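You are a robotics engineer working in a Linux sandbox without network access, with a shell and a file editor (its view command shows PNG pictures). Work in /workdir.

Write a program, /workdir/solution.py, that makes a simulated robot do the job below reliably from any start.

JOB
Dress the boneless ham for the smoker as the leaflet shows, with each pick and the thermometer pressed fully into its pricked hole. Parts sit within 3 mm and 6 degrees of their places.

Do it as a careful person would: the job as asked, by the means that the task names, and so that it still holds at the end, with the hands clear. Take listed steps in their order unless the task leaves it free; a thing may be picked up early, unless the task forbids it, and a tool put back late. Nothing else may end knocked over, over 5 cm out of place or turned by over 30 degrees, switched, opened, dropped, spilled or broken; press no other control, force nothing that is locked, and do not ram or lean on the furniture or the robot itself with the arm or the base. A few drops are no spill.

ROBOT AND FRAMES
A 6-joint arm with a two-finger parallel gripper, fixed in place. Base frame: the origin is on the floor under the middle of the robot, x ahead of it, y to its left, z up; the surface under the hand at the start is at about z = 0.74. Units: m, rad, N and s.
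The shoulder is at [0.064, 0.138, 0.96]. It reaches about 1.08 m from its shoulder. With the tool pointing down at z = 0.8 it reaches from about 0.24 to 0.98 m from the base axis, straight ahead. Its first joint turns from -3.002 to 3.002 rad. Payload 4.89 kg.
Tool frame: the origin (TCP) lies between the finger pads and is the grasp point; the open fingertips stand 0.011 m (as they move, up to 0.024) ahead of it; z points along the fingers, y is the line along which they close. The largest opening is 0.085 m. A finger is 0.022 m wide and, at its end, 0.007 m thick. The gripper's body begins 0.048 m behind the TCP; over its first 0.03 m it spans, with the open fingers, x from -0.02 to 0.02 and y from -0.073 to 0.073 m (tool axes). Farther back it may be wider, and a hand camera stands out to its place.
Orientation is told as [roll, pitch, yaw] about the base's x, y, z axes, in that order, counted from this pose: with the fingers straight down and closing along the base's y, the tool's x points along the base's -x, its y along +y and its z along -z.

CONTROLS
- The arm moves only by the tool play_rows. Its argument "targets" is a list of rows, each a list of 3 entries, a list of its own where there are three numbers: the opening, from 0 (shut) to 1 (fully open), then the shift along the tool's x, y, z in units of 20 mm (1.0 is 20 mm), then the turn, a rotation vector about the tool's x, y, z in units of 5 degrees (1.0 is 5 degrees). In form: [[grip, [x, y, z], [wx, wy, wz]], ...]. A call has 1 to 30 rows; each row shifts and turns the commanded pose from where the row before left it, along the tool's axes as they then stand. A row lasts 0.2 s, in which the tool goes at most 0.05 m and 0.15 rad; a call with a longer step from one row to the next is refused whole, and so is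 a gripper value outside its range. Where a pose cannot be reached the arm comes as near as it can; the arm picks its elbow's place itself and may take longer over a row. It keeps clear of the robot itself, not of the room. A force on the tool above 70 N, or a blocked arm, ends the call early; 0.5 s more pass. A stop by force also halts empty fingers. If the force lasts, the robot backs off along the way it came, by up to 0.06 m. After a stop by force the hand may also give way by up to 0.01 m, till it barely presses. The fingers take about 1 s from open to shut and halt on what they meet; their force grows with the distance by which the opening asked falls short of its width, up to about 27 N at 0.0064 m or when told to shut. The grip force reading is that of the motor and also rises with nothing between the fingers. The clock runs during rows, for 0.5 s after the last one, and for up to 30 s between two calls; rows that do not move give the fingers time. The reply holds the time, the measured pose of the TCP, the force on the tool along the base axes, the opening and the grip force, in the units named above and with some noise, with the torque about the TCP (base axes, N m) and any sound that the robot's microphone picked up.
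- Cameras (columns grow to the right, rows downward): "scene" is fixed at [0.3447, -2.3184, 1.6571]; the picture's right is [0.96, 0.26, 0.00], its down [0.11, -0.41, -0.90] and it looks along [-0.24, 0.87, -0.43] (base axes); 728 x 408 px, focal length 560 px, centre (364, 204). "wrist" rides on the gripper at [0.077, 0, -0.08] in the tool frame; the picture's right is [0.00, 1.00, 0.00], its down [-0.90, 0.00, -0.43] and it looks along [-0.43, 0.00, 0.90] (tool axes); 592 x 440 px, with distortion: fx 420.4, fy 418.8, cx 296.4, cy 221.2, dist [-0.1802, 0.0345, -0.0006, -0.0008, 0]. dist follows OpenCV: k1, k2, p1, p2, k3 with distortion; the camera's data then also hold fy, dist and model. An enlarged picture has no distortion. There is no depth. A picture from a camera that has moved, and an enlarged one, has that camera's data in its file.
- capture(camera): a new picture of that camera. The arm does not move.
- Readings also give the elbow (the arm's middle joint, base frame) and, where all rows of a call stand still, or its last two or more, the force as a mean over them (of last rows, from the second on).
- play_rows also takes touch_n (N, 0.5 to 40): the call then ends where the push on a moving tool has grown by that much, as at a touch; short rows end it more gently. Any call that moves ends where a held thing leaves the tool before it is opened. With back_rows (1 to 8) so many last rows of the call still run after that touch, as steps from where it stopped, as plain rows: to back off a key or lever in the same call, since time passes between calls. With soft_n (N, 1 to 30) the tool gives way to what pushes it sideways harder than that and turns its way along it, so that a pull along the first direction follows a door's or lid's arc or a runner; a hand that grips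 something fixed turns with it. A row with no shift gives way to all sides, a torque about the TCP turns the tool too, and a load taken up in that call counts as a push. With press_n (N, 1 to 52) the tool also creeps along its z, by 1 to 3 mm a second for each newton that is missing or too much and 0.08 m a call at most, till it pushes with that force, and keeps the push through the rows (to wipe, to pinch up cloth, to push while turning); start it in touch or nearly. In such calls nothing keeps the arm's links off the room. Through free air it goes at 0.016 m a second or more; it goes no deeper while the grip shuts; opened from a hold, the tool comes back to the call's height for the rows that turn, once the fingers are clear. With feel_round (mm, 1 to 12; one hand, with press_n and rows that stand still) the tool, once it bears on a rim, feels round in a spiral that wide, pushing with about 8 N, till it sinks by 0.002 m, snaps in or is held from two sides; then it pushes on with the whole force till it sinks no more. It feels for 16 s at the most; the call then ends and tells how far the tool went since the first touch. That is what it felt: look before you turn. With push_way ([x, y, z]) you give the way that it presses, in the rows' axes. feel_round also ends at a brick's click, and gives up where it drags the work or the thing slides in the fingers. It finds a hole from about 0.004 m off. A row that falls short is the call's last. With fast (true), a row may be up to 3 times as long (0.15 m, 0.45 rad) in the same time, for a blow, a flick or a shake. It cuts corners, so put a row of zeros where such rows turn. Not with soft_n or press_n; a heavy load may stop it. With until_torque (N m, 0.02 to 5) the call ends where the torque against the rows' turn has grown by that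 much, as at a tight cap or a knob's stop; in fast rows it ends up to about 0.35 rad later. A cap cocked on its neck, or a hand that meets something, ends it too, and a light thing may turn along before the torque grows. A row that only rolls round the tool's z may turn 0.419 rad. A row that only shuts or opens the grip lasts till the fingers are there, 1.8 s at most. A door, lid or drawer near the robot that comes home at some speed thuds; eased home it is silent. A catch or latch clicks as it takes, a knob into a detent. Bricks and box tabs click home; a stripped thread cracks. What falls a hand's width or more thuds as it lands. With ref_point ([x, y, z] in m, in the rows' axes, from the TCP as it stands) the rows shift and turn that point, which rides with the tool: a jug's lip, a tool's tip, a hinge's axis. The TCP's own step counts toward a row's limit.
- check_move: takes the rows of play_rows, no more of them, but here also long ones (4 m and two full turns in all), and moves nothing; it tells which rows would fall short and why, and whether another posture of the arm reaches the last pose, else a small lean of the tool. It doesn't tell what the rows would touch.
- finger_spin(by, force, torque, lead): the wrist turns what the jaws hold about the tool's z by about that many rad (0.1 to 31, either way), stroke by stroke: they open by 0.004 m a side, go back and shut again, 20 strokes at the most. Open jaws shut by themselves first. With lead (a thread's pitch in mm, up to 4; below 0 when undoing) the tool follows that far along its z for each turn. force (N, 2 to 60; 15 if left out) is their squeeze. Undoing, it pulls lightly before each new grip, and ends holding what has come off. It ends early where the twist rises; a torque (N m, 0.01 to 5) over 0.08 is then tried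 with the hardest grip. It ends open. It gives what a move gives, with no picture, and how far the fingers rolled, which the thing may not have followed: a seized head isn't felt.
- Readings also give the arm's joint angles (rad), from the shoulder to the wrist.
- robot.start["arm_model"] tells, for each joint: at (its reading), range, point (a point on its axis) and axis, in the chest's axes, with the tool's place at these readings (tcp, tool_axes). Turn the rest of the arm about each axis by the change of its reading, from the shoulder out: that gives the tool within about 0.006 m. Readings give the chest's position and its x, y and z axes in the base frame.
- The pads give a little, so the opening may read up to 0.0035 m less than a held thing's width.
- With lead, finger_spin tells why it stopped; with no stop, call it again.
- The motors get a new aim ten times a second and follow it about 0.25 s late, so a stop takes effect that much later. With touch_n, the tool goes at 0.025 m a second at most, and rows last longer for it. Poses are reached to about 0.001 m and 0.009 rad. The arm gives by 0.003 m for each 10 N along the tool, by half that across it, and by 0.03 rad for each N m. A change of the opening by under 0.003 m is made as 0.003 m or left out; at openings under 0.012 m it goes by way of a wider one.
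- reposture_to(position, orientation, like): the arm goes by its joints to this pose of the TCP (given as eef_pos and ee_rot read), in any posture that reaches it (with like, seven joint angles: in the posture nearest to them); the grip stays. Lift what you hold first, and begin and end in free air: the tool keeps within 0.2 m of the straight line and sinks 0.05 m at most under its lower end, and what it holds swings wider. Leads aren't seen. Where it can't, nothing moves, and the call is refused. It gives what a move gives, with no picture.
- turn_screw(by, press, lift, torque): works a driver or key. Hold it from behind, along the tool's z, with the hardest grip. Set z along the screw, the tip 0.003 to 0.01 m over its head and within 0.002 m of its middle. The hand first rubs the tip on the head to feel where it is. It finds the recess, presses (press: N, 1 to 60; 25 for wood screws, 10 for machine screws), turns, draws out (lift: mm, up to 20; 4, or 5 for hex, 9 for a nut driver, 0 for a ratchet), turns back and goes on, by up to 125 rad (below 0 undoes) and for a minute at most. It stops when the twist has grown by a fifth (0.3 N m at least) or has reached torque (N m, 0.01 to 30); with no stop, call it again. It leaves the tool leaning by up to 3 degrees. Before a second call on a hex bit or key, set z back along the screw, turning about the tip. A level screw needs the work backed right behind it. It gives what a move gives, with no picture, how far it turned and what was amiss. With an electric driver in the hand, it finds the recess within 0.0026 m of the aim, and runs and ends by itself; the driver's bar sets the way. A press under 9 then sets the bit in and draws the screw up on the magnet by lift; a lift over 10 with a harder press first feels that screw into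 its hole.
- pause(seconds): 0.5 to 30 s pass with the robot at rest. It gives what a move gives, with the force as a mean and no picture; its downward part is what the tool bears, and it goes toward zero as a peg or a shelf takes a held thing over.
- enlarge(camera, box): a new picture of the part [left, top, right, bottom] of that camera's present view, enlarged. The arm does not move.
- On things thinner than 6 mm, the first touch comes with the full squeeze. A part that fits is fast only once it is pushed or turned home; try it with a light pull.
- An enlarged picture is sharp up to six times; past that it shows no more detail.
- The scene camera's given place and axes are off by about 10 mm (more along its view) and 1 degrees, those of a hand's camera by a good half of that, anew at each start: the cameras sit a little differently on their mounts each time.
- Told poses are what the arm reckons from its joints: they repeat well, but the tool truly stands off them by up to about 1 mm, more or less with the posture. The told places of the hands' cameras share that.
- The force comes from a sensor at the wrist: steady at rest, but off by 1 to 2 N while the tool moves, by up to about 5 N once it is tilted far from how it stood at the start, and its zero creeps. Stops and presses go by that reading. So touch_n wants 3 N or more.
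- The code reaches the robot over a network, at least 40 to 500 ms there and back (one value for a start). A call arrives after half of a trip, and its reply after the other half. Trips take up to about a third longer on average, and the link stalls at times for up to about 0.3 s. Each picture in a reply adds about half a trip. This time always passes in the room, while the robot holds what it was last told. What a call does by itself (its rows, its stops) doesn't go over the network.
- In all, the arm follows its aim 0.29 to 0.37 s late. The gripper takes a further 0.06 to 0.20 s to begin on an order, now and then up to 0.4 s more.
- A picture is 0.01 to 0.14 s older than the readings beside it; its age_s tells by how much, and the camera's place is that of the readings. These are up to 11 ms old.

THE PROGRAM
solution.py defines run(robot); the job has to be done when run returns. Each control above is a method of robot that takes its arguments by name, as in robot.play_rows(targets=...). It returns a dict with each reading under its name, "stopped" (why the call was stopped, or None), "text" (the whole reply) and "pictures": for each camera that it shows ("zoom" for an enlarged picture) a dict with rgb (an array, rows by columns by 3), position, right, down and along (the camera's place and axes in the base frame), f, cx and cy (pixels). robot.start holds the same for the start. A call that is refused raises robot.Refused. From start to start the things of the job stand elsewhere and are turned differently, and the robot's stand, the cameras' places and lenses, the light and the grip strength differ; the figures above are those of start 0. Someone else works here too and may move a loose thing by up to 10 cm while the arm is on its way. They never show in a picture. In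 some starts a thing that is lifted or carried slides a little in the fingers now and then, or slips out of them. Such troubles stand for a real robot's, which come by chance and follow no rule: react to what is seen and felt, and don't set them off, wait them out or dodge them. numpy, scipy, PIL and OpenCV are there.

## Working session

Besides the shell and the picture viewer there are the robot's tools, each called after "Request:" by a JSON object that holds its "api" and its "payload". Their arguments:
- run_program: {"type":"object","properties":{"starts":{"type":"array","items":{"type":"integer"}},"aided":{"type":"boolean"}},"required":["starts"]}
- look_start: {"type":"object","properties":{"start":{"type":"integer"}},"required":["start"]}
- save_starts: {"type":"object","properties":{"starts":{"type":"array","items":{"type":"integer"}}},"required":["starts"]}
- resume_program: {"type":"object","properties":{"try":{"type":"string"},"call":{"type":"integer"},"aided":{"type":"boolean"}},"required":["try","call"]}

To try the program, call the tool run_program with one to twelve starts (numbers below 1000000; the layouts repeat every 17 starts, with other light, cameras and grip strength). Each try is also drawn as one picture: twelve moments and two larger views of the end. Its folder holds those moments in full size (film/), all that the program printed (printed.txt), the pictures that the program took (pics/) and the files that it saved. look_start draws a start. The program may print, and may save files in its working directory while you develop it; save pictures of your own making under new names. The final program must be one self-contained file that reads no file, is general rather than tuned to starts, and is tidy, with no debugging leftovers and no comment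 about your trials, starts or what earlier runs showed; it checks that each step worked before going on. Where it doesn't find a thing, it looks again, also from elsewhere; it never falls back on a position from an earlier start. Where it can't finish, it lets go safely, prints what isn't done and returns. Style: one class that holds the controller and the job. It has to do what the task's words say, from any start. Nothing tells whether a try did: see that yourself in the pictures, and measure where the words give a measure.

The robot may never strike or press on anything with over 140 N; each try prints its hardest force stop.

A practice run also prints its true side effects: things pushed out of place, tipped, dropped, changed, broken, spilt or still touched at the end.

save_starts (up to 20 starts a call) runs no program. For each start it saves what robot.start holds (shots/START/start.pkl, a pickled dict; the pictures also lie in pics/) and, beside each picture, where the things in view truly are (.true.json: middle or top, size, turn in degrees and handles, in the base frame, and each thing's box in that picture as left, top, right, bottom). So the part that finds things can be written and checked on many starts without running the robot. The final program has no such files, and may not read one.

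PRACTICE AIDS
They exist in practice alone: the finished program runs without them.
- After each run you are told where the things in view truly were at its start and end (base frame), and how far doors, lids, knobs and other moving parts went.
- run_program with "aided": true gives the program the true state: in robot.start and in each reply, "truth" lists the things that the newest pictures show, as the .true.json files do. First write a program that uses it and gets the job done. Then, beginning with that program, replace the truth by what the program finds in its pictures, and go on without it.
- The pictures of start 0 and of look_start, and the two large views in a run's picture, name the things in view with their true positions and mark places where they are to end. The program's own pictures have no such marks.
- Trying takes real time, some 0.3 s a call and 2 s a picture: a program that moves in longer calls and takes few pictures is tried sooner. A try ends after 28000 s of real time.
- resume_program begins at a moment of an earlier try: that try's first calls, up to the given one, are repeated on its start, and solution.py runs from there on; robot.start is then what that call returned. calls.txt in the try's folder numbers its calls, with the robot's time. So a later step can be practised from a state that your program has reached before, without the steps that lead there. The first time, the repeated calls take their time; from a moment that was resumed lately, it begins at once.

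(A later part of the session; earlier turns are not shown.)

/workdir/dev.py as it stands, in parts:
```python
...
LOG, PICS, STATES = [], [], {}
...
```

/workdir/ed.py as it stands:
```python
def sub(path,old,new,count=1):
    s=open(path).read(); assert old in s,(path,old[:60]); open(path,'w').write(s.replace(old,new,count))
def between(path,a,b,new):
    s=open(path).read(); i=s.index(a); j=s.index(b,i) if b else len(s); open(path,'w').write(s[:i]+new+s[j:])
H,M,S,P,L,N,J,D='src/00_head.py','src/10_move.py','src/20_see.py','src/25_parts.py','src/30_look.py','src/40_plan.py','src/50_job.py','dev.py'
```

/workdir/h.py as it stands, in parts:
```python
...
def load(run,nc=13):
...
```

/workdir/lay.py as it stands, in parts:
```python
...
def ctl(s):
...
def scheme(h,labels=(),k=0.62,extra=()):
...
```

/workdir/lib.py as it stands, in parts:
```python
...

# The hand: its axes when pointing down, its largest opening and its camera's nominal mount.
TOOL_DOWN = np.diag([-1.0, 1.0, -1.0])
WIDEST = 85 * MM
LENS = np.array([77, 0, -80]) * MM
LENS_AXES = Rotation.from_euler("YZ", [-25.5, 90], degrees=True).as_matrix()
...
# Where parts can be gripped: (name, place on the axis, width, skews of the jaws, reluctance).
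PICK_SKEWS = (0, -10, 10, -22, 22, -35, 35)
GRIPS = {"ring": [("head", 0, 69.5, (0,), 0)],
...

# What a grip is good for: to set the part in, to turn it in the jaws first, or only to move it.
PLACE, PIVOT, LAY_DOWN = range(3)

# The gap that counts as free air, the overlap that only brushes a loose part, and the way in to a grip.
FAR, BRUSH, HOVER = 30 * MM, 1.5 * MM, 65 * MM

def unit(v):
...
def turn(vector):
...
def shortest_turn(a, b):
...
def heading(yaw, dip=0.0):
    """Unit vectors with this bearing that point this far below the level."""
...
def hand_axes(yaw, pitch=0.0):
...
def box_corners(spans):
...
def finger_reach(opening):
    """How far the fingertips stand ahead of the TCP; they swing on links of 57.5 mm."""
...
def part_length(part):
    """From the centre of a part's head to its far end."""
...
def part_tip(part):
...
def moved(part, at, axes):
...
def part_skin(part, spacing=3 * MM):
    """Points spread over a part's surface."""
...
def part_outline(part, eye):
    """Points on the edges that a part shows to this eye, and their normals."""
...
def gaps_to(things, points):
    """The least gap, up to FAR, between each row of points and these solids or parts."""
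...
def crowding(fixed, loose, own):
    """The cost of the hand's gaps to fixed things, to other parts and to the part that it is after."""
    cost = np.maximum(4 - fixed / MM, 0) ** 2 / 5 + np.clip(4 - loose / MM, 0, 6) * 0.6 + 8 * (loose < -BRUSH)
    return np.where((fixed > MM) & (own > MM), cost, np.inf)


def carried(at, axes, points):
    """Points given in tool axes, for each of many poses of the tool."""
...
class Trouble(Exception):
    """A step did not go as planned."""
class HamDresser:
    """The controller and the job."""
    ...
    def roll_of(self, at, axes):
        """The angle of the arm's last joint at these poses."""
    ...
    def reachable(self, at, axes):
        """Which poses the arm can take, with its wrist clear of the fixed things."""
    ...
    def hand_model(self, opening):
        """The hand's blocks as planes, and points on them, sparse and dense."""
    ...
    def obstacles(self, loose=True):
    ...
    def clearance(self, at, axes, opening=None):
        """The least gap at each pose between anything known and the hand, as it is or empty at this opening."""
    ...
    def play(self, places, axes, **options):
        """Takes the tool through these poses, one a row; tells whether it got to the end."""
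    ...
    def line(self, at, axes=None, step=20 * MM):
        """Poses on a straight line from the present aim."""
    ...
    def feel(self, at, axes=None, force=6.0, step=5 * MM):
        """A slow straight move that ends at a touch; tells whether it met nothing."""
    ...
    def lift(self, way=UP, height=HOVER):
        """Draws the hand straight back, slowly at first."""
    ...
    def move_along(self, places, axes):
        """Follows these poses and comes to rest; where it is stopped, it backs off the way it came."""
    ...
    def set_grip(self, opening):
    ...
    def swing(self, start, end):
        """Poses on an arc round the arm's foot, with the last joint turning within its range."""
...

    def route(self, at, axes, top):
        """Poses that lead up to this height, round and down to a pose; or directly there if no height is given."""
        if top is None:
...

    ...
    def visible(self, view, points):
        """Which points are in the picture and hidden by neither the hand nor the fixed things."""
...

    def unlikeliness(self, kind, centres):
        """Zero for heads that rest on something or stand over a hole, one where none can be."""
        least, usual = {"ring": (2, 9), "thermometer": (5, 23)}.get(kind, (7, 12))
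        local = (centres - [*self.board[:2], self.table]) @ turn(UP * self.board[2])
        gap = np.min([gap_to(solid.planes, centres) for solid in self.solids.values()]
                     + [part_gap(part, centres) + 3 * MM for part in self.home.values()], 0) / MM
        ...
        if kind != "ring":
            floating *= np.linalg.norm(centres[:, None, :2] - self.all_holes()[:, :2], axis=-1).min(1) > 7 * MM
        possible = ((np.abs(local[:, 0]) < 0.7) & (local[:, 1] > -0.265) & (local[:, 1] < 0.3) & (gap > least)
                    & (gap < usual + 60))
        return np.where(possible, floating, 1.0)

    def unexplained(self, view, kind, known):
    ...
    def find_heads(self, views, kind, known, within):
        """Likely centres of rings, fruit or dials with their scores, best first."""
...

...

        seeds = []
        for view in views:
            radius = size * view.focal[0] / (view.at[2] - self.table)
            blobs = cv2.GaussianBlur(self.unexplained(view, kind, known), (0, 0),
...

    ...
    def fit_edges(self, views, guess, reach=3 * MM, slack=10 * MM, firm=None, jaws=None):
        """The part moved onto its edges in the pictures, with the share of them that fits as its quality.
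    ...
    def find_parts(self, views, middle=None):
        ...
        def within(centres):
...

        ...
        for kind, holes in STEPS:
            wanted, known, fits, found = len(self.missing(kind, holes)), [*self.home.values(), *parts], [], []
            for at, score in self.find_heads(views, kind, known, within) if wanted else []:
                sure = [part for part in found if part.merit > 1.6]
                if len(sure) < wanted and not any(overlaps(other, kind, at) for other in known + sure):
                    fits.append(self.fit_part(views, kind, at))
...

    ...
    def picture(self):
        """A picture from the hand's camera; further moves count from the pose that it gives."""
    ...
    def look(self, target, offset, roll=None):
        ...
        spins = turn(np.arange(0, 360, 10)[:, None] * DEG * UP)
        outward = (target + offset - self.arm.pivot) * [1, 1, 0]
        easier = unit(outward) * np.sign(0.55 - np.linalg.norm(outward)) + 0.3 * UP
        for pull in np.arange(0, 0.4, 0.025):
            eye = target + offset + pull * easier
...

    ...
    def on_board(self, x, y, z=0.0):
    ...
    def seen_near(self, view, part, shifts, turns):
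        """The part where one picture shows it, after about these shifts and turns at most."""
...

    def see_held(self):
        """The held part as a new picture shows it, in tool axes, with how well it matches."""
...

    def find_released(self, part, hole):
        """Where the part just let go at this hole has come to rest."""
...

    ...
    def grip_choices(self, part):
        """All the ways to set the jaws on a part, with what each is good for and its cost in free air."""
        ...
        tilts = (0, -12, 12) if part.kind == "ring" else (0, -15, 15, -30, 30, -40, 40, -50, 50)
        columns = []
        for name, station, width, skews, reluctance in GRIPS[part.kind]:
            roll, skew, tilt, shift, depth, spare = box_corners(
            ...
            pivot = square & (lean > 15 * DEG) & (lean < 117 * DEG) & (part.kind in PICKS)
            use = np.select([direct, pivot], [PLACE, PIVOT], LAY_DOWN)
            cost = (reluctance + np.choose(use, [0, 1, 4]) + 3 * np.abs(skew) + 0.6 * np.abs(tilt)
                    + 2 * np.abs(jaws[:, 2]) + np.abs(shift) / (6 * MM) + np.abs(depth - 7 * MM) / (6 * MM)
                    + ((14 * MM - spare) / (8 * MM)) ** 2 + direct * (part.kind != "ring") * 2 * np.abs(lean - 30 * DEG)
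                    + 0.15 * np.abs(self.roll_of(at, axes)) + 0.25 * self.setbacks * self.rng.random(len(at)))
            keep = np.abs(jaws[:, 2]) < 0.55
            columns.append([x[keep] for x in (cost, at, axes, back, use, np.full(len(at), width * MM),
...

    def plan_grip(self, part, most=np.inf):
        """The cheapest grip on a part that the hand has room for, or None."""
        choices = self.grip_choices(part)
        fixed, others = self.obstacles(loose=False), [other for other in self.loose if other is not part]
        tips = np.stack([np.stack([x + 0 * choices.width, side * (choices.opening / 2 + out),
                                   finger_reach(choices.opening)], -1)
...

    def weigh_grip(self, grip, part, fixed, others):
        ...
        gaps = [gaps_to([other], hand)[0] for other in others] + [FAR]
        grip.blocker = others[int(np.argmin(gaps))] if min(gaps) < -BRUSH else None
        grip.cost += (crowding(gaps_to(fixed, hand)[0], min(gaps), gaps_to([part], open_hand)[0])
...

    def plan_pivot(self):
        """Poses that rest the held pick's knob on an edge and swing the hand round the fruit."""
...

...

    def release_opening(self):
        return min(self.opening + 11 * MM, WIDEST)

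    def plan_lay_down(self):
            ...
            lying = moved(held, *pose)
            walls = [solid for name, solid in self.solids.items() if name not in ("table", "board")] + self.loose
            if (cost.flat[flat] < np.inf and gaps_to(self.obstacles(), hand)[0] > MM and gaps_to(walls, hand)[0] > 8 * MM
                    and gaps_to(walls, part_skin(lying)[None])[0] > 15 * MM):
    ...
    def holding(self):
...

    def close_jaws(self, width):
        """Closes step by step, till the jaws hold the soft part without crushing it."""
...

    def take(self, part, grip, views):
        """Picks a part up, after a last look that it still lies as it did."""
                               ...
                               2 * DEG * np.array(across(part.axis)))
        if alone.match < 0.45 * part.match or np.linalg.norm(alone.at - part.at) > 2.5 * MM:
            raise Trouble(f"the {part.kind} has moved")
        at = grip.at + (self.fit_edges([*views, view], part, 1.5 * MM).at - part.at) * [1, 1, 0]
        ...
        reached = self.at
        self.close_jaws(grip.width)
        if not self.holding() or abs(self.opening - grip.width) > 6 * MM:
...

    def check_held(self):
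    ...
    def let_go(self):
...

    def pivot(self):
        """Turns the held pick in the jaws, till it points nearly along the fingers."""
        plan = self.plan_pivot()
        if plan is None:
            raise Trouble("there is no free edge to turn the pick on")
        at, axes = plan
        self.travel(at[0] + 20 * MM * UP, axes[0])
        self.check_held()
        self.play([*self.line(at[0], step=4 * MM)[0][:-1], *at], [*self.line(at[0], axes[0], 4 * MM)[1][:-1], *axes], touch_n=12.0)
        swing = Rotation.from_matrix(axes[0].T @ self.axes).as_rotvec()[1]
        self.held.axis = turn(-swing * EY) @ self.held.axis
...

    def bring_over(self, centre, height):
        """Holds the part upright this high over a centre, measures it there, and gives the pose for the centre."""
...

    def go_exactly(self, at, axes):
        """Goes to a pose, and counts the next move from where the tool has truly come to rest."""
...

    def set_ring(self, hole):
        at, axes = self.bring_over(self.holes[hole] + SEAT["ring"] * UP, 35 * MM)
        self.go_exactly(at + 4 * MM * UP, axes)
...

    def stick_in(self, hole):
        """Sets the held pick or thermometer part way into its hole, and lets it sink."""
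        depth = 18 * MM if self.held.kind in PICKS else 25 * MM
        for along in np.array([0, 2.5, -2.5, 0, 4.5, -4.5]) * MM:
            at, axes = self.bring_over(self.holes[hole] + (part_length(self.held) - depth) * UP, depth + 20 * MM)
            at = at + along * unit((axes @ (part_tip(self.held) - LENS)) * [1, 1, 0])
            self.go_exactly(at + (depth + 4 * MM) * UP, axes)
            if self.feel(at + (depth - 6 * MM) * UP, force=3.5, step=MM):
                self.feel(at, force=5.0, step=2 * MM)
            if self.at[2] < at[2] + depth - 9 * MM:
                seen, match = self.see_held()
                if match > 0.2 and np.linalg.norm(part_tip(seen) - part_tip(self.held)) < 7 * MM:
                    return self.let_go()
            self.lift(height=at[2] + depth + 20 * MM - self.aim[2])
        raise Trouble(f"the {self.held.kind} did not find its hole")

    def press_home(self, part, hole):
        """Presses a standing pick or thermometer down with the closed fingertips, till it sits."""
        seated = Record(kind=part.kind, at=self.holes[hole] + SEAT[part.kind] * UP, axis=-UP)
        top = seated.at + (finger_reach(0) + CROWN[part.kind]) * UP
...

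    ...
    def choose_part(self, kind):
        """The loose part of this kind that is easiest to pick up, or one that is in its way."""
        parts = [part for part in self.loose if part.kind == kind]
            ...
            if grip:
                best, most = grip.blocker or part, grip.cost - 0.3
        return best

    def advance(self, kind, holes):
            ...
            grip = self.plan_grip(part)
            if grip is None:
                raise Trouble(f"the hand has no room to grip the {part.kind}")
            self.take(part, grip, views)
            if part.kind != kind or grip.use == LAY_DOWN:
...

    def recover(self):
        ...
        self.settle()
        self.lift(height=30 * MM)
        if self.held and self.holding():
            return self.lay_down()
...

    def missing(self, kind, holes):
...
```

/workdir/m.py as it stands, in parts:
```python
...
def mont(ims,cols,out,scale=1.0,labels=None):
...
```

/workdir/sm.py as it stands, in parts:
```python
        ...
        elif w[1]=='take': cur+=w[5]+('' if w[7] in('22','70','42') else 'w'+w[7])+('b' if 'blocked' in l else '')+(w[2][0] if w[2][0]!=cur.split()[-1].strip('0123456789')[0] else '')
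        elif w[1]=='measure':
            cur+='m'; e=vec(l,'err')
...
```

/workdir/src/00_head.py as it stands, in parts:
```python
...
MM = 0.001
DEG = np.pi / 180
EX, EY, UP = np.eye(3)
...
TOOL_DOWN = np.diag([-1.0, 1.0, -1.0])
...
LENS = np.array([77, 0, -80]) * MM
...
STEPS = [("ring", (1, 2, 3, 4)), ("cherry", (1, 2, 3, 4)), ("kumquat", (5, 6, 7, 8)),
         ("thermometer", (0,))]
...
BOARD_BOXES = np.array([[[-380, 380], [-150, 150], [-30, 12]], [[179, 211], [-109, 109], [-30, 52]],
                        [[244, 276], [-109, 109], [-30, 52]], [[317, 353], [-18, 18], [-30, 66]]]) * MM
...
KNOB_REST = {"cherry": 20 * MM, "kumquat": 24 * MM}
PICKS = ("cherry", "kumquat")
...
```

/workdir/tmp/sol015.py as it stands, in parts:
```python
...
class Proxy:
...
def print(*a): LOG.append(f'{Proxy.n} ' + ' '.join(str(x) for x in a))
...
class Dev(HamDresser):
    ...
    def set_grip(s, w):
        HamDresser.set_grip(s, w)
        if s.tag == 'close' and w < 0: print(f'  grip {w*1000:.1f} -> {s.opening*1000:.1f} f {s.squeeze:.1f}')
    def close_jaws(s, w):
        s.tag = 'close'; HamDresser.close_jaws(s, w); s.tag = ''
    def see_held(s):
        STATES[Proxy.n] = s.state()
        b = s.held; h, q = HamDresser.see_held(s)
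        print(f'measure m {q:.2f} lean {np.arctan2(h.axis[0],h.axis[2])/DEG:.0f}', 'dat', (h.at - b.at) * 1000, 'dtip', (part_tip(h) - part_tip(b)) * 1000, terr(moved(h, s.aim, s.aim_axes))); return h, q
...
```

```bash
cd /workdir && export OMP_NUM_THREADS=1 && cp -r src tmp/src015 && cat > e1.py <<'E'
from ed import *
between(H,'PICK_SKEWS =','# What a grip is good','''HEAD_SKEWS, END_SKEWS = (0, -10, 10, -22, 22, -35, 35), (-90, 90, -86, 86, -82, 82, -78, 78)
GRIPS = {"ring": [("head", 0, 69.5, (0,), 0)],
         "cherry": [("head", 0, 22, HEAD_SKEWS, 0), ("knob", -20, 12, (0,), 2), ("ends", 10, 71, END_SKEWS, 2)],
         "kumquat": [("head", 0, 22, HEAD_SKEWS, 0), ("knob", -24, 12, (0,), 2), ("ends", 10, 79, END_SKEWS, 2)],
         "thermometer": [("head", 0, 42, (0,), 0), ("stem", 24, 10, (0,), 1), ("stem", 36, 10, (0,), 2)]}

''')
sub(H,'''# The gap that counts as free air, the overlap that only brushes a loose part, and the way in to a grip.
FAR, BRUSH, HOVER = 30 * MM, 1.5 * MM, 65 * MM''','''# The gap that counts as free air, the gap that counts as a touch, and the way in to a grip.
FAR, TOUCH, HOVER = 30 * MM, 1 * MM, 65 * MM''')
sub(H,'''    cost = np.maximum(4 - fixed / MM, 0) ** 2 / 5 + np.clip(4 - loose / MM, 0, 6) * 0.6 + 8 * (loose < -BRUSH)
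    return np.where((fixed > MM) & (own > MM), cost, np.inf)''','''    cost = np.maximum(4 - fixed / MM, 0) ** 2 / 5 + np.clip(4 - loose / MM, 0, 3) ** 2 / 2 + 8 * (loose < TOUCH)
    return np.where((fixed > TOUCH) & (own > TOUCH), cost, np.inf)''')

# routes
between(M,'    def route(self',None,'''    def ease(self, at):
        """The level direction in which the arm gets to this place more easily."""
        outward = (at - self.arm.pivot) * [1, 1, 0]
        return unit(outward) * np.sign(0.55 - np.linalg.norm(outward))

    def route(self, at, axes, rise, pull):
        """Poses that lead up, round and down to a pose, drawn into easier reach; with no rise, directly there."""
        stops = [(self.aim, self.aim_axes), (at, axes)]
        if rise is not None:
            top = max(self.aim[2], at[2]) + rise
            stops[1:1] = [(np.r_[place[:2], top] + pull * self.ease(place), now) for place, now in stops]
        legs = []
        for start, end in zip(stops, stops[1:]):
            if np.linalg.norm(end[0] - start[0]) > MM or end[1] is not start[1]:
                legs += [self.swing(start, end), (end[0][None], end[1][None])]
        return [np.concatenate(x) for x in zip(*legs or [(at[None], axes[None])])]

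    def travel(self, at, axes):
        """Goes to a pose in free air, on as high a way as it takes to stay clear."""
        wanted = self.clearance(np.array([self.aim, at]), np.array([self.aim_axes, axes])).min() - 2 * MM
        ways = [(rise, pull) for pull in (0, 0.08, 0.18) for rise in (0, 0.03, 0.06, 0.1, 0.15, 0.2)]
        routes = []
        for way in [(None, 0)] * bool(wanted > 25 * MM) + ways:
            places, turns = self.route(at, axes, *way)
            strained = np.flatnonzero(~self.reachable(places, turns))
            if len(strained) and (strained[-1] > 2 or self.reachable(self.aim, self.aim_axes)):
                continue
            between = (places + np.vstack([self.aim, places[:-1]])) / 2
            gap = min(self.clearance(places, turns).min(), self.clearance(between, turns).min())
            if gap >= min(wanted, 5 * MM):
                routes.append((gap, places, turns))
            if gap >= wanted:
                break
        if not routes:
            raise Trouble("there is no clear way for the arm")
        self.move_along(*max(routes, key=lambda route: route[0])[1:])
''')
sub(L,'''        outward = (target + offset - self.arm.pivot) * [1, 1, 0]
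        easier = unit(outward) * np.sign(0.55 - np.linalg.norm(outward)) + 0.3 * UP
''','''        easier = self.ease(target + offset) + 0.3 * UP
''')

# known parts as seeds
sub(P,'''            wanted, known, fits, found = len(self.missing(kind, holes)), [*self.home.values(), *parts], [], []
            for at, score in self.find_heads(views, kind, known, within) if wanted else []:
''','''            wanted, known, fits, found = len(self.missing(kind, holes)), [*self.home.values(), *parts], [], []
            heads = self.find_heads(views, kind, known, within) if wanted else []
            for at, score in heads:
''')
sub(P,'''        seeds = []
        for view in views:
            radius''','''        seeds = [(part.at, score(part.at[None])[0]) for part in self.loose if part.kind == kind and within(part.at)]
        for view in views:
            radius''')

between(L,'    def see_held','    def find_released','''    def see_held(self, give):
        """The held part as a new picture shows it, in tool axes, with how well it matches.

        One picture tells little of distance, so the part is taken to have slid along the given line, if at all.
        """
        view = self.picture()
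        part, jaws = moved(self.held, view.tool_at, view.tool_axes), view.tool_axes[:, 1]
        sight, lean = unit(part.at - view.at), (8 if part.kind in PICKS else 3) * DEG
        firm = unit(np.cross(jaws, view.tool_axes @ give))
        found = self.seen_near(view, part, [3 * MM * np.cross(sight, jaws), 0.7 * MM * jaws, 0.7 * MM * sight],
                               [lean * jaws, 0.6 * lean * np.cross(jaws, part.axis)])
        found.at = found.at - sight * ((found.at - part.at) @ firm) / (sight @ firm)
        fit = self.fit_edges([view], found, MM, 2 * MM, firm, jaws)
        return moved(fit, -view.tool_at @ view.tool_axes, view.tool_axes.T), found.match

''')

sub(N,'''            use = np.select(''','''            span = (name == "ends") * width * MM / 2
            stray, sunk = np.abs(shift) + span * np.abs(ahead), depth - span * np.abs(along)
            stick_free = (name != "head") | ((11 * MM + np.abs(shift)) * np.abs(np.tan(skew)) < 8.5 * MM)
            use = np.select(''')
sub(N,'''np.abs(shift) / (6 * MM) + np.abs(depth - 7 * MM) / (6 * MM)''','''stray / (6 * MM) + np.abs(sunk - best_depth) / (6 * MM)''')
sub(N,'''            keep = np.abs(jaws[:, 2]) < 0.55''','''            keep = (np.abs(jaws[:, 2]) < 0.55) & (stray < 7.5 * MM) & (sunk > 2.2 * MM) & stick_free''')
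sub(N,'''        columns = []
''','''        best_depth = (2 if part.kind == "ring" else 7) * MM
        columns = []
''')
sub(N,'if min(gaps) < -BRUSH','if min(gaps) < TOUCH')
between(N,'    def plan_pivot','    def release_opening','''    def pivot_edges(self):
        """Points on the top edges of the racks and the block, each with the bearing that leads off its edge."""
        for box, side in itertools.product(BOARD_BOXES[1:], range(4)):
            outward, along = heading(side * np.pi / 2), heading((side + 1) * np.pi / 2)
            depth, length = np.abs([outward, along]) @ np.diff(box).ravel() / 2
            for shift in np.linspace(18 * MM - length, length - 18 * MM, 7) if length > 0.05 else [0]:
                edge = box.mean(1) + depth * outward + shift * along
                yield self.on_board(*edge[:2], box[2, 1]), self.board[2] + side * np.pi / 2

    def plan_pivot(self):
        """Poses that rest the held pick's knob on an edge and swing the hand round the fruit."""
        held, dip = self.held, 25 * DEG
        start = np.arctan2(held.axis[0], held.axis[2])
        fixed, plans = self.obstacles(loose=False), []
        for edge, yaw in self.pivot_edges():
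            centre = edge + KNOB_REST[held.kind] * heading(yaw, dip) + 6 * MM * heading(yaw, dip - np.pi / 2)
            resting = part_skin(Record(kind=held.kind, at=centre, axis=heading(yaw, dip)))
            free_end = resting[(resting - centre) @ heading(yaw, dip) > 0]
            if gaps_to(fixed, free_end[None])[0] < 4 * MM:
                continue
            for end in np.array([30, 38, 46]) * DEG:
                leans = np.linspace(start, end, 14)
                ahead, way = heading(yaw, dip + leans - np.pi / 2), heading(yaw, dip + leans)
                axes = np.stack([ahead, np.cross(way, ahead), way], -1)
                at = centre - axes @ held.at
                if not self.reachable(at + [[[0, 0, 0]], [[0, 0, 0.04]]], axes).all():
                    continue
                hand = carried(at[::-3], axes[::-3], self.hand_model(self.opening).dense)
                gap = gaps_to(fixed, hand).min()
                room = min(gaps_to(self.loose, hand).min(), gaps_to(self.loose, resting[None])[0])
                if gap > 1.5 * MM and room > 3 * MM:
                    cost = (end / (8 * DEG) + max(4 - gap / MM, 0) + max(15 - room / MM, 0) / 5
                            + 0.3 * abs(self.roll_of(at[0], axes[0])) + 2 * np.linalg.norm(at[0] - self.at))
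                    plans.append((cost, at, axes))
        if not plans:
            raise Trouble("there is no free edge to turn the pick on")
        return min(plans, key=lambda plan: plan[0])[1:]

    def plan_placing(self, centre):
        """The best pose in which to hold the part upright with its head at this centre, or a little higher."""
        held = self.held
        yaw, rise = box_corners([np.arange(0, 360, 7.5) * DEG, np.array([0, 2, 4, 6]) * MM]).T
        axes = turn(yaw[:, None] * UP) @ shortest_turn(TOOL_DOWN @ held.axis, -UP) @ TOOL_DOWN
        at = centre + rise[:, None] * UP - axes @ held.at
        gap = np.minimum(self.clearance(at, axes, self.opening), self.clearance(at, axes, self.release_opening()))
        roll = self.roll_of(at, axes)
        cost = (np.maximum(8 - gap / MM, 0) + 3 * np.maximum(2.5 - gap / MM, 0) + 1.6 * rise / MM
                + 0.3 * np.abs(roll - self.roll_of(self.aim, self.aim_axes)) + 2 * np.maximum(np.abs(roll) - 2.4, 0))
        good = self.reachable(at, axes) & self.reachable(at + 0.06 * UP, axes) & (gap > TOUCH)
        if not good.any():
            raise Trouble(f"the hand has no room to set the {held.kind} in")
        best = np.where(good, cost, np.inf).argmin()
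        return at[best], axes[best]

''')
open(N,'a').write('''
    def plan_sweep(self, part):
        """A straight push with the closed fingertips that brings a part to where it can be gripped."""
        fixed, others = self.obstacles(loose=False), [other for other in self.loose if other is not part]
        skin, hand = part_skin(part), self.hand_model(0.0)
        tips = np.r_[part.at[:2], skin[:, 2].min() + 4 * MM + finger_reach(0)]
        lengths, rises = np.arange(0, 0.2, 0.01)[:, None], np.arange(0, HOVER, 0.01)[:, None] * UP
        least = min(gaps_to(fixed, skin[None])[0], 0) - 1.5 * MM
        plans = []
        for yaw, quarter in itertools.product(self.board[2] + np.arange(0, 360, 15) * DEG, range(4)):
            way, axes = heading(yaw), hand_axes(yaw + quarter * np.pi / 2)
            fingers = hand.dense @ axes.T
            backs = tips - lengths[:10] * way
            behind = gaps_to([part], backs[:, None] + fingers[None, hand.dense[:, 2] > -0.02]) > 3 * MM
            start = backs[len(backs) - 1 - max(behind[::-1].argmin() - 1, 0)]
            way_in = (start + rises)[:, None] + fingers
            if (not self.reachable(start + rises, axes).all() or gaps_to(fixed, way_in).min() < 1.5 * MM
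                    or gaps_to(self.loose, way_in).min() < TOUCH):
                continue
            ends = start + (lengths + 0.01) * way
            hands, skins = ends[:, None] + fingers, skin + (lengths * way)[:, None]
            gaps = np.minimum.accumulate(gaps_to(fixed, hands))
            rooms = np.minimum.accumulate(np.minimum(gaps_to(others, hands), gaps_to(others, skins)))
            free = np.logical_and.accumulate((gaps > 1.5 * MM) & (gaps_to(fixed, skins) > least)
                                             & self.reachable(ends + HOVER * UP, axes) & self.reachable(ends, axes))
            for step in np.flatnonzero(free)[3::2]:
                pushed = Record(kind=part.kind, at=part.at + lengths[step] * way, axis=part.axis)
                if self.on_work_top(pushed.at, 0.08):
                    room = min(gaps_to(self.walls(others), part_skin(pushed)[None])[0], 20 * MM)
                    cost = (step / 6 + max(4 - gaps[step] / MM, 0) + 3 * (rooms[step] < 0) - room / (4 * MM)
                            + 0.3 * abs(self.roll_of(start, axes)) + 0.5 * self.setbacks * self.rng.random())
                    plans.append((cost, start, ends[step], axes))
        if not plans:
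            raise Trouble(f"the hand has no room to get at the {part.kind}")
        return min(plans, key=lambda plan: plan[0])[1:]

    def walls(self, parts):
        """The things that stand up from the table and the board, and these parts."""
        return [solid for name, solid in self.solids.items() if name not in ("table", "board")] + parts
''')
sub(N,'''            walls = [solid for name, solid in self.solids.items() if name not in ("table", "board")] + self.loose
''','''            walls = self.walls(self.loose)
''')
sub(P,'''        local = (centres - [*self.board[:2], self.table]) @ turn(UP * self.board[2])
''','')
sub(P,'''        possible = ((np.abs(local[:, 0]) < 0.7) & (local[:, 1] > -0.265) & (local[:, 1] < 0.3) & (gap > least)
                    & (gap < usual + 60))
        return np.where(possible, floating, 1.0)
''','''        return np.where(self.on_work_top(centres) & (gap > least) & (gap < usual + 60), floating, 1.0)
''')
sub(P,'''    def unlikeliness(''','''    def on_work_top(self, points, margin=0.0):
        x, y, _ = ((points - self.on_board(0, 0)) @ turn(UP * self.board[2])).T
        return (np.abs(x) < 0.7 - margin) & (y > margin - 0.265) & (y < 0.3 - margin)

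    def unlikeliness(''')

between(J,'    def close_jaws','    def take','''    def close_jaws(self, kind, width):
        """Closes step by step, till the jaws hold the soft part without crushing it."""
        for short in np.array([0, 5, 8.3] if kind == "ring" else [0, 3.3, 6.6]) * MM:
            self.set_grip(width - short)
            if self.holding() and self.squeeze > 2.5:
                return

''')
sub(J,'self.close_jaws(grip.width)','self.close_jaws(part.kind, grip.width)')
sub(J,'''        if alone.match < 0.45 * part.match or np.linalg.norm(alone.at - part.at) > 2.5 * MM:
''','''        in_sight = self.visible(view, part_outline(part, view.at)[0]).mean() > 0.5
        if in_sight and (alone.match < 0.2 or np.linalg.norm(alone.at - part.at) > 2.5 * MM):
''')
sub(J,'''        plan = self.plan_pivot()
        if plan is None:
            raise Trouble("there is no free edge to turn the pick on")
        at, axes = plan
''','''        at, axes = self.plan_pivot()
''')
sub(J,'''        self.play([*self.line(at[0], step=4 * MM)[0][:-1], *at], [*self.line(at[0], axes[0], 4 * MM)[1][:-1], *axes], touch_n=12.0)
''','''        way_in = self.line(at[0], axes[0], 4 * MM)
        self.play([*way_in[0][:-1], *at], [*way_in[1][:-1], *axes], touch_n=12.0)
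''')
between(J,'    def bring_over','    def go_exactly','''    def bring_over(self, centre, height, give):
        """Holds the part upright this high over a centre, measures it there, and gives the pose for the centre."""
        for _ in range(4):
            at, axes = self.plan_placing(centre)
            self.travel(at + height * UP, axes)
            self.check_held()
            seen, match = self.see_held(give)
            if match < 0.22:
                height += 15 * MM
                continue
            head = at + axes @ self.held.at
            change, self.held = np.linalg.norm(part_tip(seen) - part_tip(self.held)), seen
            if change < 3 * MM:
                axes = shortest_turn(axes @ self.held.axis, -UP) @ axes
                return head - axes @ self.held.at, axes
        raise Trouble(f"the {self.held.kind} can't be made out in the hand")

''')
sub(J,'SEAT["ring"] * UP, 35 * MM)','SEAT["ring"] * UP, 35 * MM, FINGERS)')
sub(H,'''TOOL_DOWN = np.diag([-1.0, 1.0, -1.0])
''','''TOOL_DOWN = np.diag([-1.0, 1.0, -1.0])
FINGERS = np.array([0.0, 0.0, 1.0])
''')
sub(H,'its axes when pointing down, its largest','its axes when pointing down, the line of its fingers, its largest')
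between(J,'    def stick_in','    def press_home','''    def stick_in(self, hole):
        """Sets the held pick or thermometer part way into its hole, and lets it sink."""
        depth, give = (18 if self.held.kind in PICKS else 25) * MM, FINGERS
        for along in np.array([0, 2.5, -2.5, 0, 4.5, -4.5, 6.5, -6.5]) * MM:
            centre = self.holes[hole] + (part_length(self.held) - depth) * UP
            at, axes = self.bring_over(centre, depth + 20 * MM, give)
            at, give = at + along * unit((axes @ (part_tip(self.held) - LENS)) * [1, 1, 0]), self.held.axis
            mouth = np.r_[at[:2], (self.holes[hole] - axes @ part_tip(self.held))[2]]
            self.go_exactly(mouth + 4 * MM * UP, axes)
            if self.feel(mouth - 6 * MM * UP, force=3.5, step=MM):
                self.feel(at, force=5.0, step=2 * MM)
            if self.at[2] < mouth[2] - 9 * MM:
                seen, match = self.see_held(give)
                if match > 0.2 and np.linalg.norm(part_tip(seen) - part_tip(self.held)) < 7 * MM:
                    return self.let_go()
            self.lift(height=mouth[2] + 20 * MM - self.aim[2])
        raise Trouble(f"the {self.held.kind} did not find its hole")

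''')
sub(J,'''    def pivot(self):''','''    def sweep(self, part):
        """Pushes a part that can't be gripped into the open."""
        start, end, axes = self.plan_sweep(part)
        self.asked = 0.0
        self.travel(start + HOVER * UP, axes)
        self.set_grip(0)
        if self.feel(start, force=5.0):
            self.feel(end, force=6.0, step=4 * MM)
            part.at = part.at + (self.at - start) * [1, 1, 0] - 10 * MM * unit(end - start)
            self.feel(self.aim - 3 * MM * unit(end - start))
        self.lift()

    def pivot(self):''')
sub(J,'''        """The loose part of this kind that is easiest to pick up, or one that is in its way."""''','''        """The loose part of this kind that is easiest to pick up; any that lies on the ham goes first."""''')
sub(J,'best, most = grip.blocker or part, grip.cost - 0.3','best, most = part, grip.cost - 0.3')
sub(J,'''            if grip is None:
                raise Trouble(f"the hand has no room to grip the {part.kind}")
''','''            if grip and grip.blocker:
                other = self.plan_grip(grip.blocker)
                if other and not other.blocker:
                    part, grip = grip.blocker, other
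            if grip is None or grip.blocker:
                return self.sweep(part)
''')
sub(J,'''        self.lift(height=30 * MM)
        if self.held and''','''        if self.reachable(self.aim + 30 * MM * UP, self.aim_axes):
            self.lift(height=30 * MM)
        if self.held and''')
sub(D,'''    def close_jaws(s, w):
        s.tag = 'close'; HamDresser.close_jaws(s, w); s.tag = \'\'''','''    def close_jaws(s, k, w):
        s.tag = 'close'; s.steps = ''; HamDresser.close_jaws(s, k, w); s.tag = ''; print('  grips', s.steps)
    def sweep(s, part): STATES[Proxy.n] = s.state(); print('sweep', part.kind); HamDresser.sweep(s, part)''')
sub(D,'''        if s.tag == 'close' and w < 0: print(f'  grip {w*1000:.1f} -> {s.opening*1000:.1f} f {s.squeeze:.1f}')''','''        if s.tag == 'close': s.steps += f' {w*1000:.1f}>{s.opening*1000:.1f}:{s.squeeze:.1f}\'''')
sub(D,'def see_held(s):','def see_held(s, give):'); sub(D,'HamDresser.see_held(s)','HamDresser.see_held(s, give)')
sub('sm.py',"        elif w[1]=='measure':","        elif w[1]=='sweep': cur+='S'\n        elif w[1]=='measure':")
E
python e1.py && cat > t23.py <<'E'
from lay import *
ims=[];S=[int(a) for a in sys.argv[1:]]
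for s in S:
    h=ctl(s); lab=[]; ex=[]
    for p in h.loose:
        g=h.plan_grip(p); t='X' if g is None else 'DPL'[g.use]+f'{g.cost:.0f}'+('' if g.width>0.02 and abs(g.station)<.001 else f'w{g.width*1000:.0f}')+('b' if g.blocker else '')
        if g is None or g.cost>4 : lab.append((p,t))
        if g is None or g.blocker or g.cost>10:
            t0=time.time()
            try:
                a,b,ax=h.plan_sweep(p); ex.append(np.linspace(a,b,60)); ex.append(a+(h.hand_model(0.).dense[h.hand_model(0.).dense[:,2]>0.018])@ax.T); r=f'{np.linalg.norm(b-a)*1000:.0f}'
            except Trouble as e: r='none'
            print(s,p.kind,t,'sweep',r,f'{time.time()-t0:.1f}s')
    ims.append(scheme(h,lab,extra=ex))
pickle.dump((S,ims),open(f'tmp/ims{S[0]}.pkl','wb'))
E
(python t23.py 0 1 2 3 4 5 6 7 & python t23.py 8 9 10 11 12 13 14 15; wait); python - <<'E'
import pickle
from m import mont
a,b=[pickle.load(open(f'/workdir/tmp/ims{k}.pkl','rb')) for k in (0,8)]
mont(a[1]+b[1],3,'/workdir/tmp/a.png',labels=a[0]+b[0])
E
```

```text
0 cherry X sweep none 2.6s
3 cherry X sweep none 1.6s
3 cherry X sweep 180 3.1s
3 thermometer L24w10b sweep 40 7.0s
4 kumquat L14w79 sweep none 2.4s
5 ring X sweep none 2.0s
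6 kumquat L11 sweep 120 5.3s
7 kumquat X sweep none 1.6s
8 cherry X sweep 80 2.7s
8 kumquat X sweep none 1.7s
9 kumquat L11w79 sweep none 3.2s
10 cherry L14w71 sweep 40 5.6s
10 cherry L13w71 sweep 80 4.4s
12 kumquat L13w79 sweep 180 5.1s
14 cherry X sweep 200 2.4s
```

View /workdir/tmp/a.png

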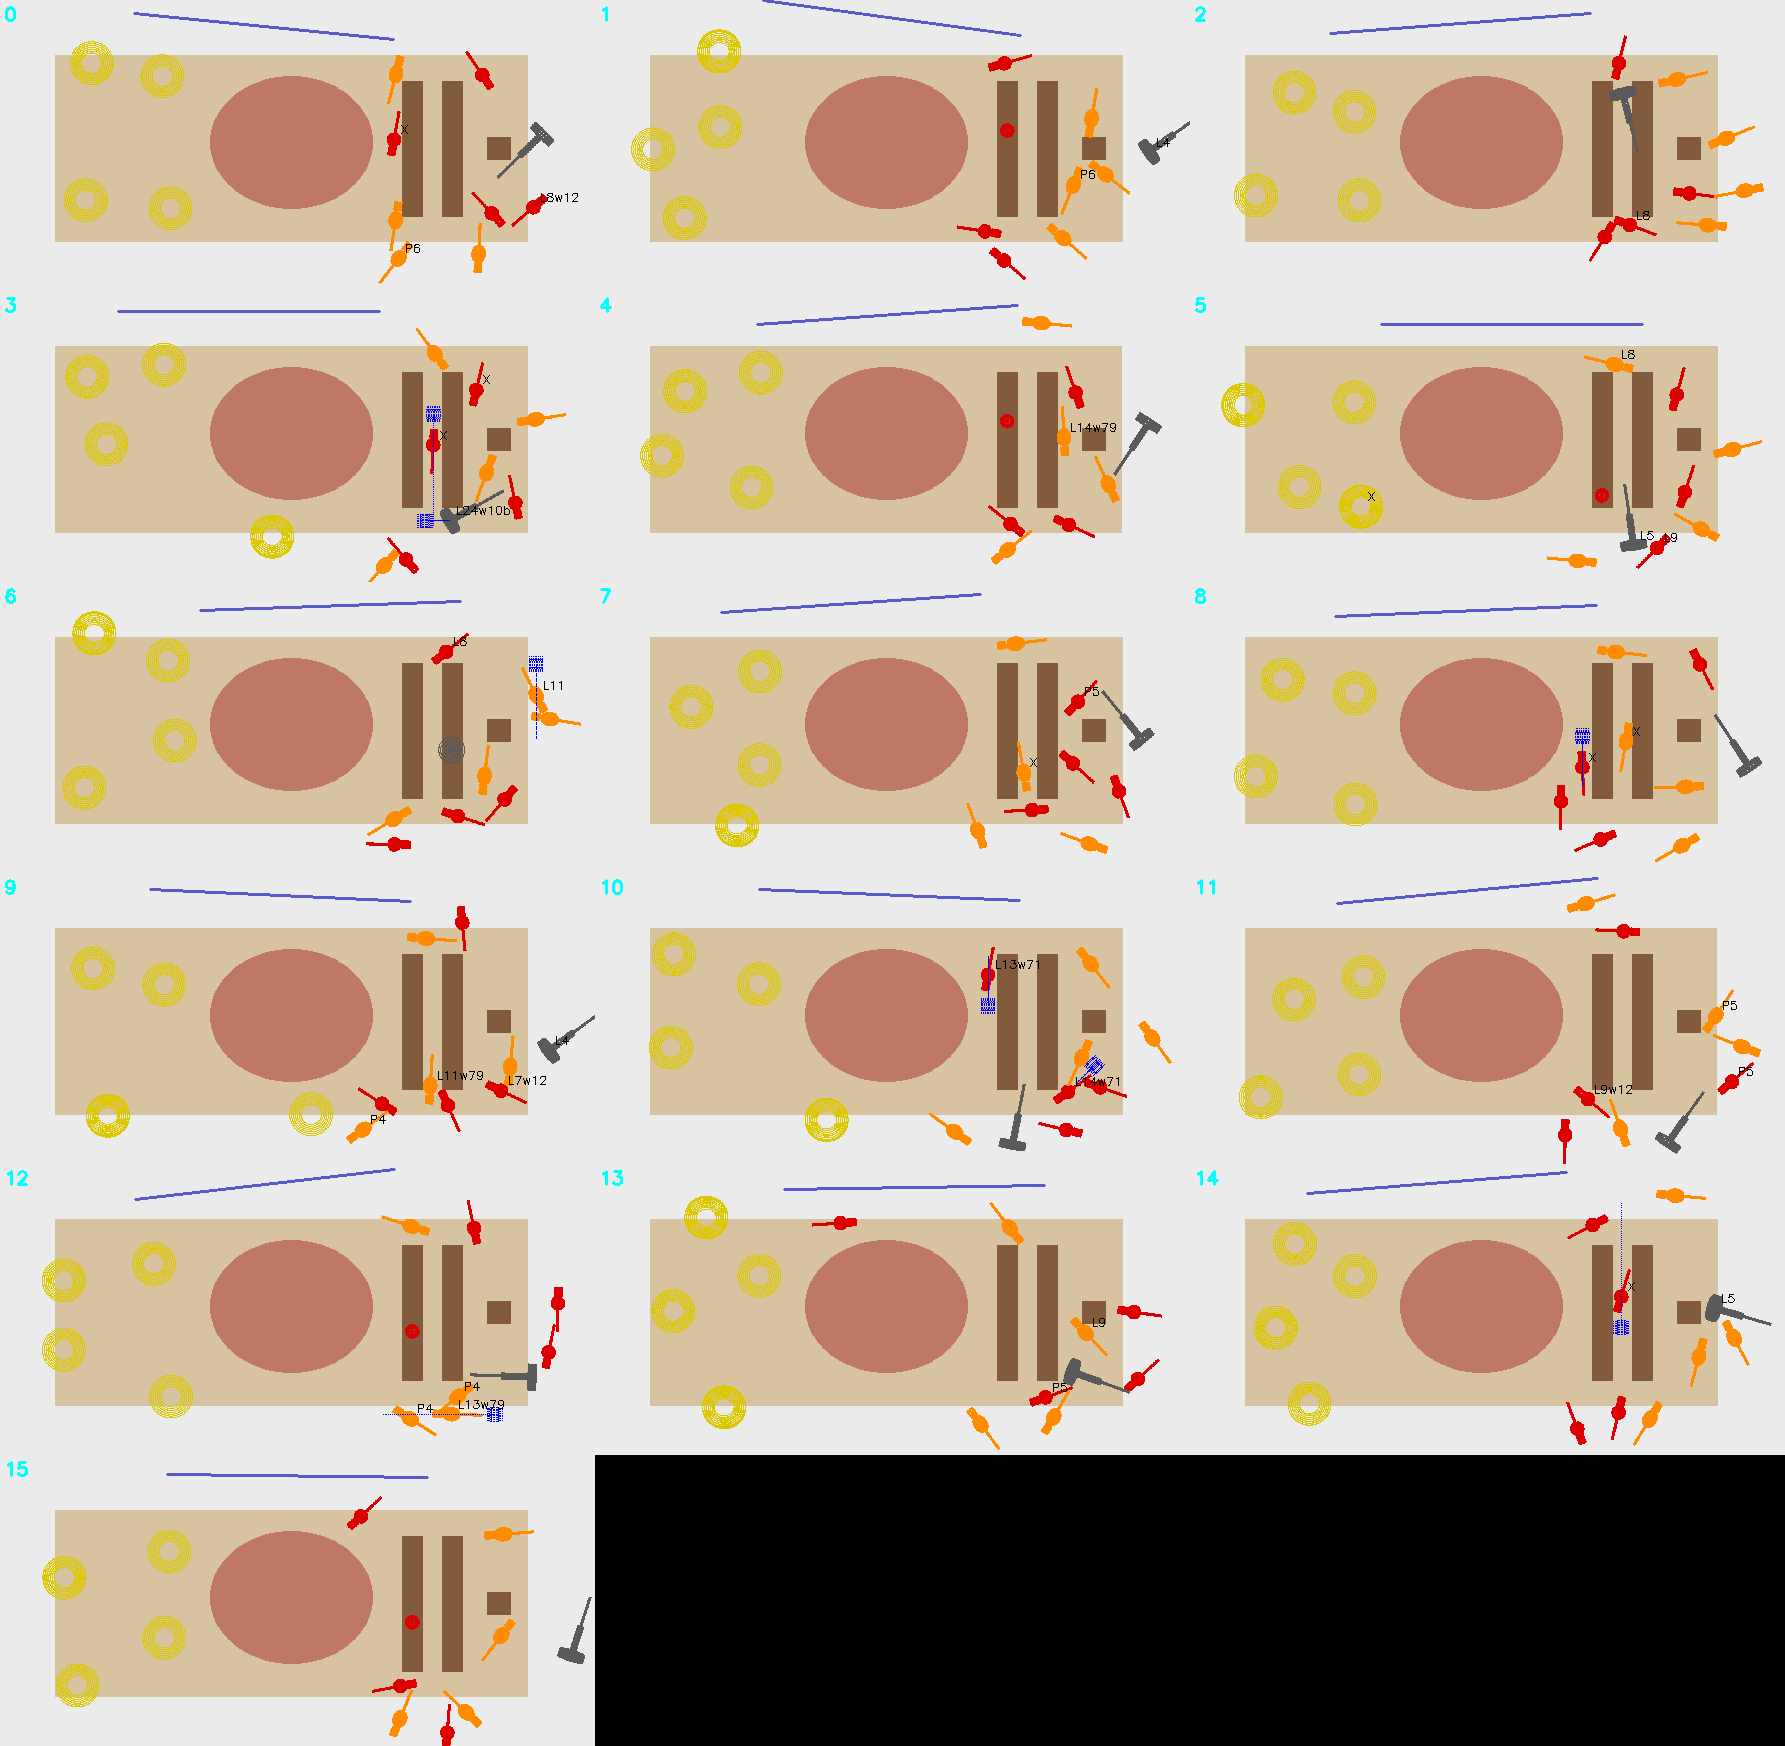

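```bash
cd /workdir && export OMP_NUM_THREADS=1 && cat > e2.py <<'E'
from ed import *
between(N,'    def plan_sweep','    def walls','''    def sweeps(self, part, way, axes, aside):
        """The pushes that the closed fingertips have room for along one line, each with its cost and outcome."""
        fixed, others = self.obstacles(loose=False), [other for other in self.loose if other is not part]
        skin, hand = part_skin(part), self.hand_model(0.0).dense
        tips, hand = hand[hand[:, 2] > -15 * MM] @ axes.T, hand @ axes.T
        level = np.r_[part.at[:2], skin[:, 2].min() + 4 * MM + finger_reach(0)] + aside * np.cross(UP, way)
        approach = level + np.arange(-120, 0, 2)[:, None] * MM * way
        apart = gaps_to([part], approach[:, None] + tips)
        start, contact = approach[(apart < 5 * MM).argmax() - 1], approach[(apart < 0).argmax()]
        way_in = start + np.arange(0, HOVER, 0.01)[:, None] * UP
        if (apart.min() > 0 or gaps_to(fixed, (start + hand)[None])[0] < 1.5 * MM
                or not self.reachable(way_in, axes).all()
                or gaps_to(self.obstacles(), way_in[:, None] + hand).min() < 1.5 * MM):
            return
        shifts = np.arange(0, 0.19, 0.01)[:, None] * way
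        hands, skins = (contact + shifts)[:, None] + hand, skin + shifts[:, None]
        gaps, scraping = np.minimum.accumulate(gaps_to(fixed, hands)), gaps_to(fixed, skins)
        jostling = np.cumsum(np.minimum(gaps_to(others, hands), gaps_to(others, skins)) < 0)
        free = np.logical_and.accumulate(
            (gaps > 1.5 * MM) & (scraping > min(scraping[0], 0) - 1.5 * MM) & self.on_work_top(part.at + shifts, 0.07)
            & self.reachable(contact + shifts, axes) & self.reachable(contact + shifts + HOVER * UP, axes))
        for step in np.flatnonzero(free)[2:]:
            pushed = Record(kind=part.kind, at=part.at + shifts[step], axis=part.axis)
            room = gaps_to(self.walls(others), pushed.at[None, None])[0]
            cost = (step / 5 + max(4 - gaps[step] / MM, 0) + min(jostling[step], 4) + abs(aside) / (5 * MM)
                    - room / (3 * MM) + 0.3 * abs(self.roll_of(start, axes)) + self.setbacks * self.rng.random())
            yield Record(cost=cost, start=start, end=contact + shifts[step], axes=axes, pushed=pushed)

    def plan_sweep(self, part):
        """A straight push with the closed fingertips that brings a part to where it can be gripped."""
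        lines = itertools.product(self.board[2] + np.arange(0, 360, 30) * DEG, np.arange(4) * np.pi / 2,
                                  np.array([0, -3, 3, -6, 6, -9, 9]) * MM)
        plans = [plan for yaw, quarter, aside in lines
                 for plan in self.sweeps(part, heading(yaw), hand_axes(yaw + quarter), aside)]
        if not plans:
            raise Trouble(f"the hand has no room to get at the {part.kind}")
        plans.sort(key=lambda plan: plan.cost)
        tried = []
        for plan in plans:
            if len(tried) < 10 and all(np.linalg.norm(plan.pushed.at - at) > 15 * MM for at in tried):
                tried.append(plan.pushed.at)
                if self.plan_grip(plan.pushed, 7, instead=part):
                    return plan
        return plans[0]

''')
sub(N,'def plan_grip(self, part, most=np.inf):','def plan_grip(self, part, most=np.inf, instead=None):')
sub(N,'''        """The cheapest grip on a part that the hand has room for, or None."""
        choices = self.grip_choices(part)
        fixed, others = self.obstacles(loose=False), [other for other in self.loose if other is not part]
''','''        """The cheapest grip that the hand has room for on a part, or on one thought to lie there instead of it."""
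        choices, fixed = self.grip_choices(part), self.obstacles(loose=False)
        others = [other for other in self.loose if other is not (instead or part)]
''')
between(J,'    def sweep(self','    def pivot(self','''    def sweep(self, part):
        """Pushes a part that can't be gripped into the open."""
        plan = self.plan_sweep(part)
        self.asked = 0.0
        self.travel(plan.start + HOVER * UP, plan.axes)
        self.set_grip(0)
        if self.feel(plan.start, force=5.0):
            self.feel(plan.end, step=4 * MM)
            part.at = plan.pushed.at + (self.at - plan.end) * [1, 1, 0]
            self.feel(self.aim + 3 * MM * unit(plan.start - plan.end))
        self.lift()

''')
sub('t23.py','a,b,ax=h.plan_sweep(p);','q=h.plan_sweep(p); a,b,ax=q.start,q.end,q.axes; ex.append(part_skin(q.pushed));')
sub('t23.py','''    for p in h.loose:
        g=''','''    ALL=list(h.loose); rank=lambda p:[k for k,_ in STEPS].index(p.kind)
    for p in ALL:
        if p.kind=='ring': continue
        h.loose=[q for q in ALL if rank(q)>=rank(p)]
        g=''')
sub('t23.py','    ims.append(','    h.loose=ALL; ims.append(')
E
python e2.py; (python t23.py 0 3 4 7 9 & python t23.py 8 10 12 14; wait); python - <<'E'
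import pickle
from m import mont
a,b=[pickle.load(open(f'/workdir/tmp/ims{k}.pkl','rb')) for k in (0,8)]
mont(a[1]+b[1],3,'/workdir/tmp/a.png',labels=a[0]+b[0])
E
```

```text
0 cherry X sweep 168 12.3s
3 cherry X sweep none 7.2s
3 cherry X sweep 168 9.6s
3 thermometer L12w10 sweep 32 24.8s
4 kumquat L13w79 sweep 148 11.0s
7 kumquat X sweep 94 6.6s
8 cherry X sweep 88 10.0s
8 kumquat X sweep 138 7.7s
10 cherry L14w71 sweep 98 21.9s
10 cherry L13w71 sweep 78 13.4s
12 kumquat L13w79 sweep 30 17.6s
14 cherry X sweep 158 7.5s
```

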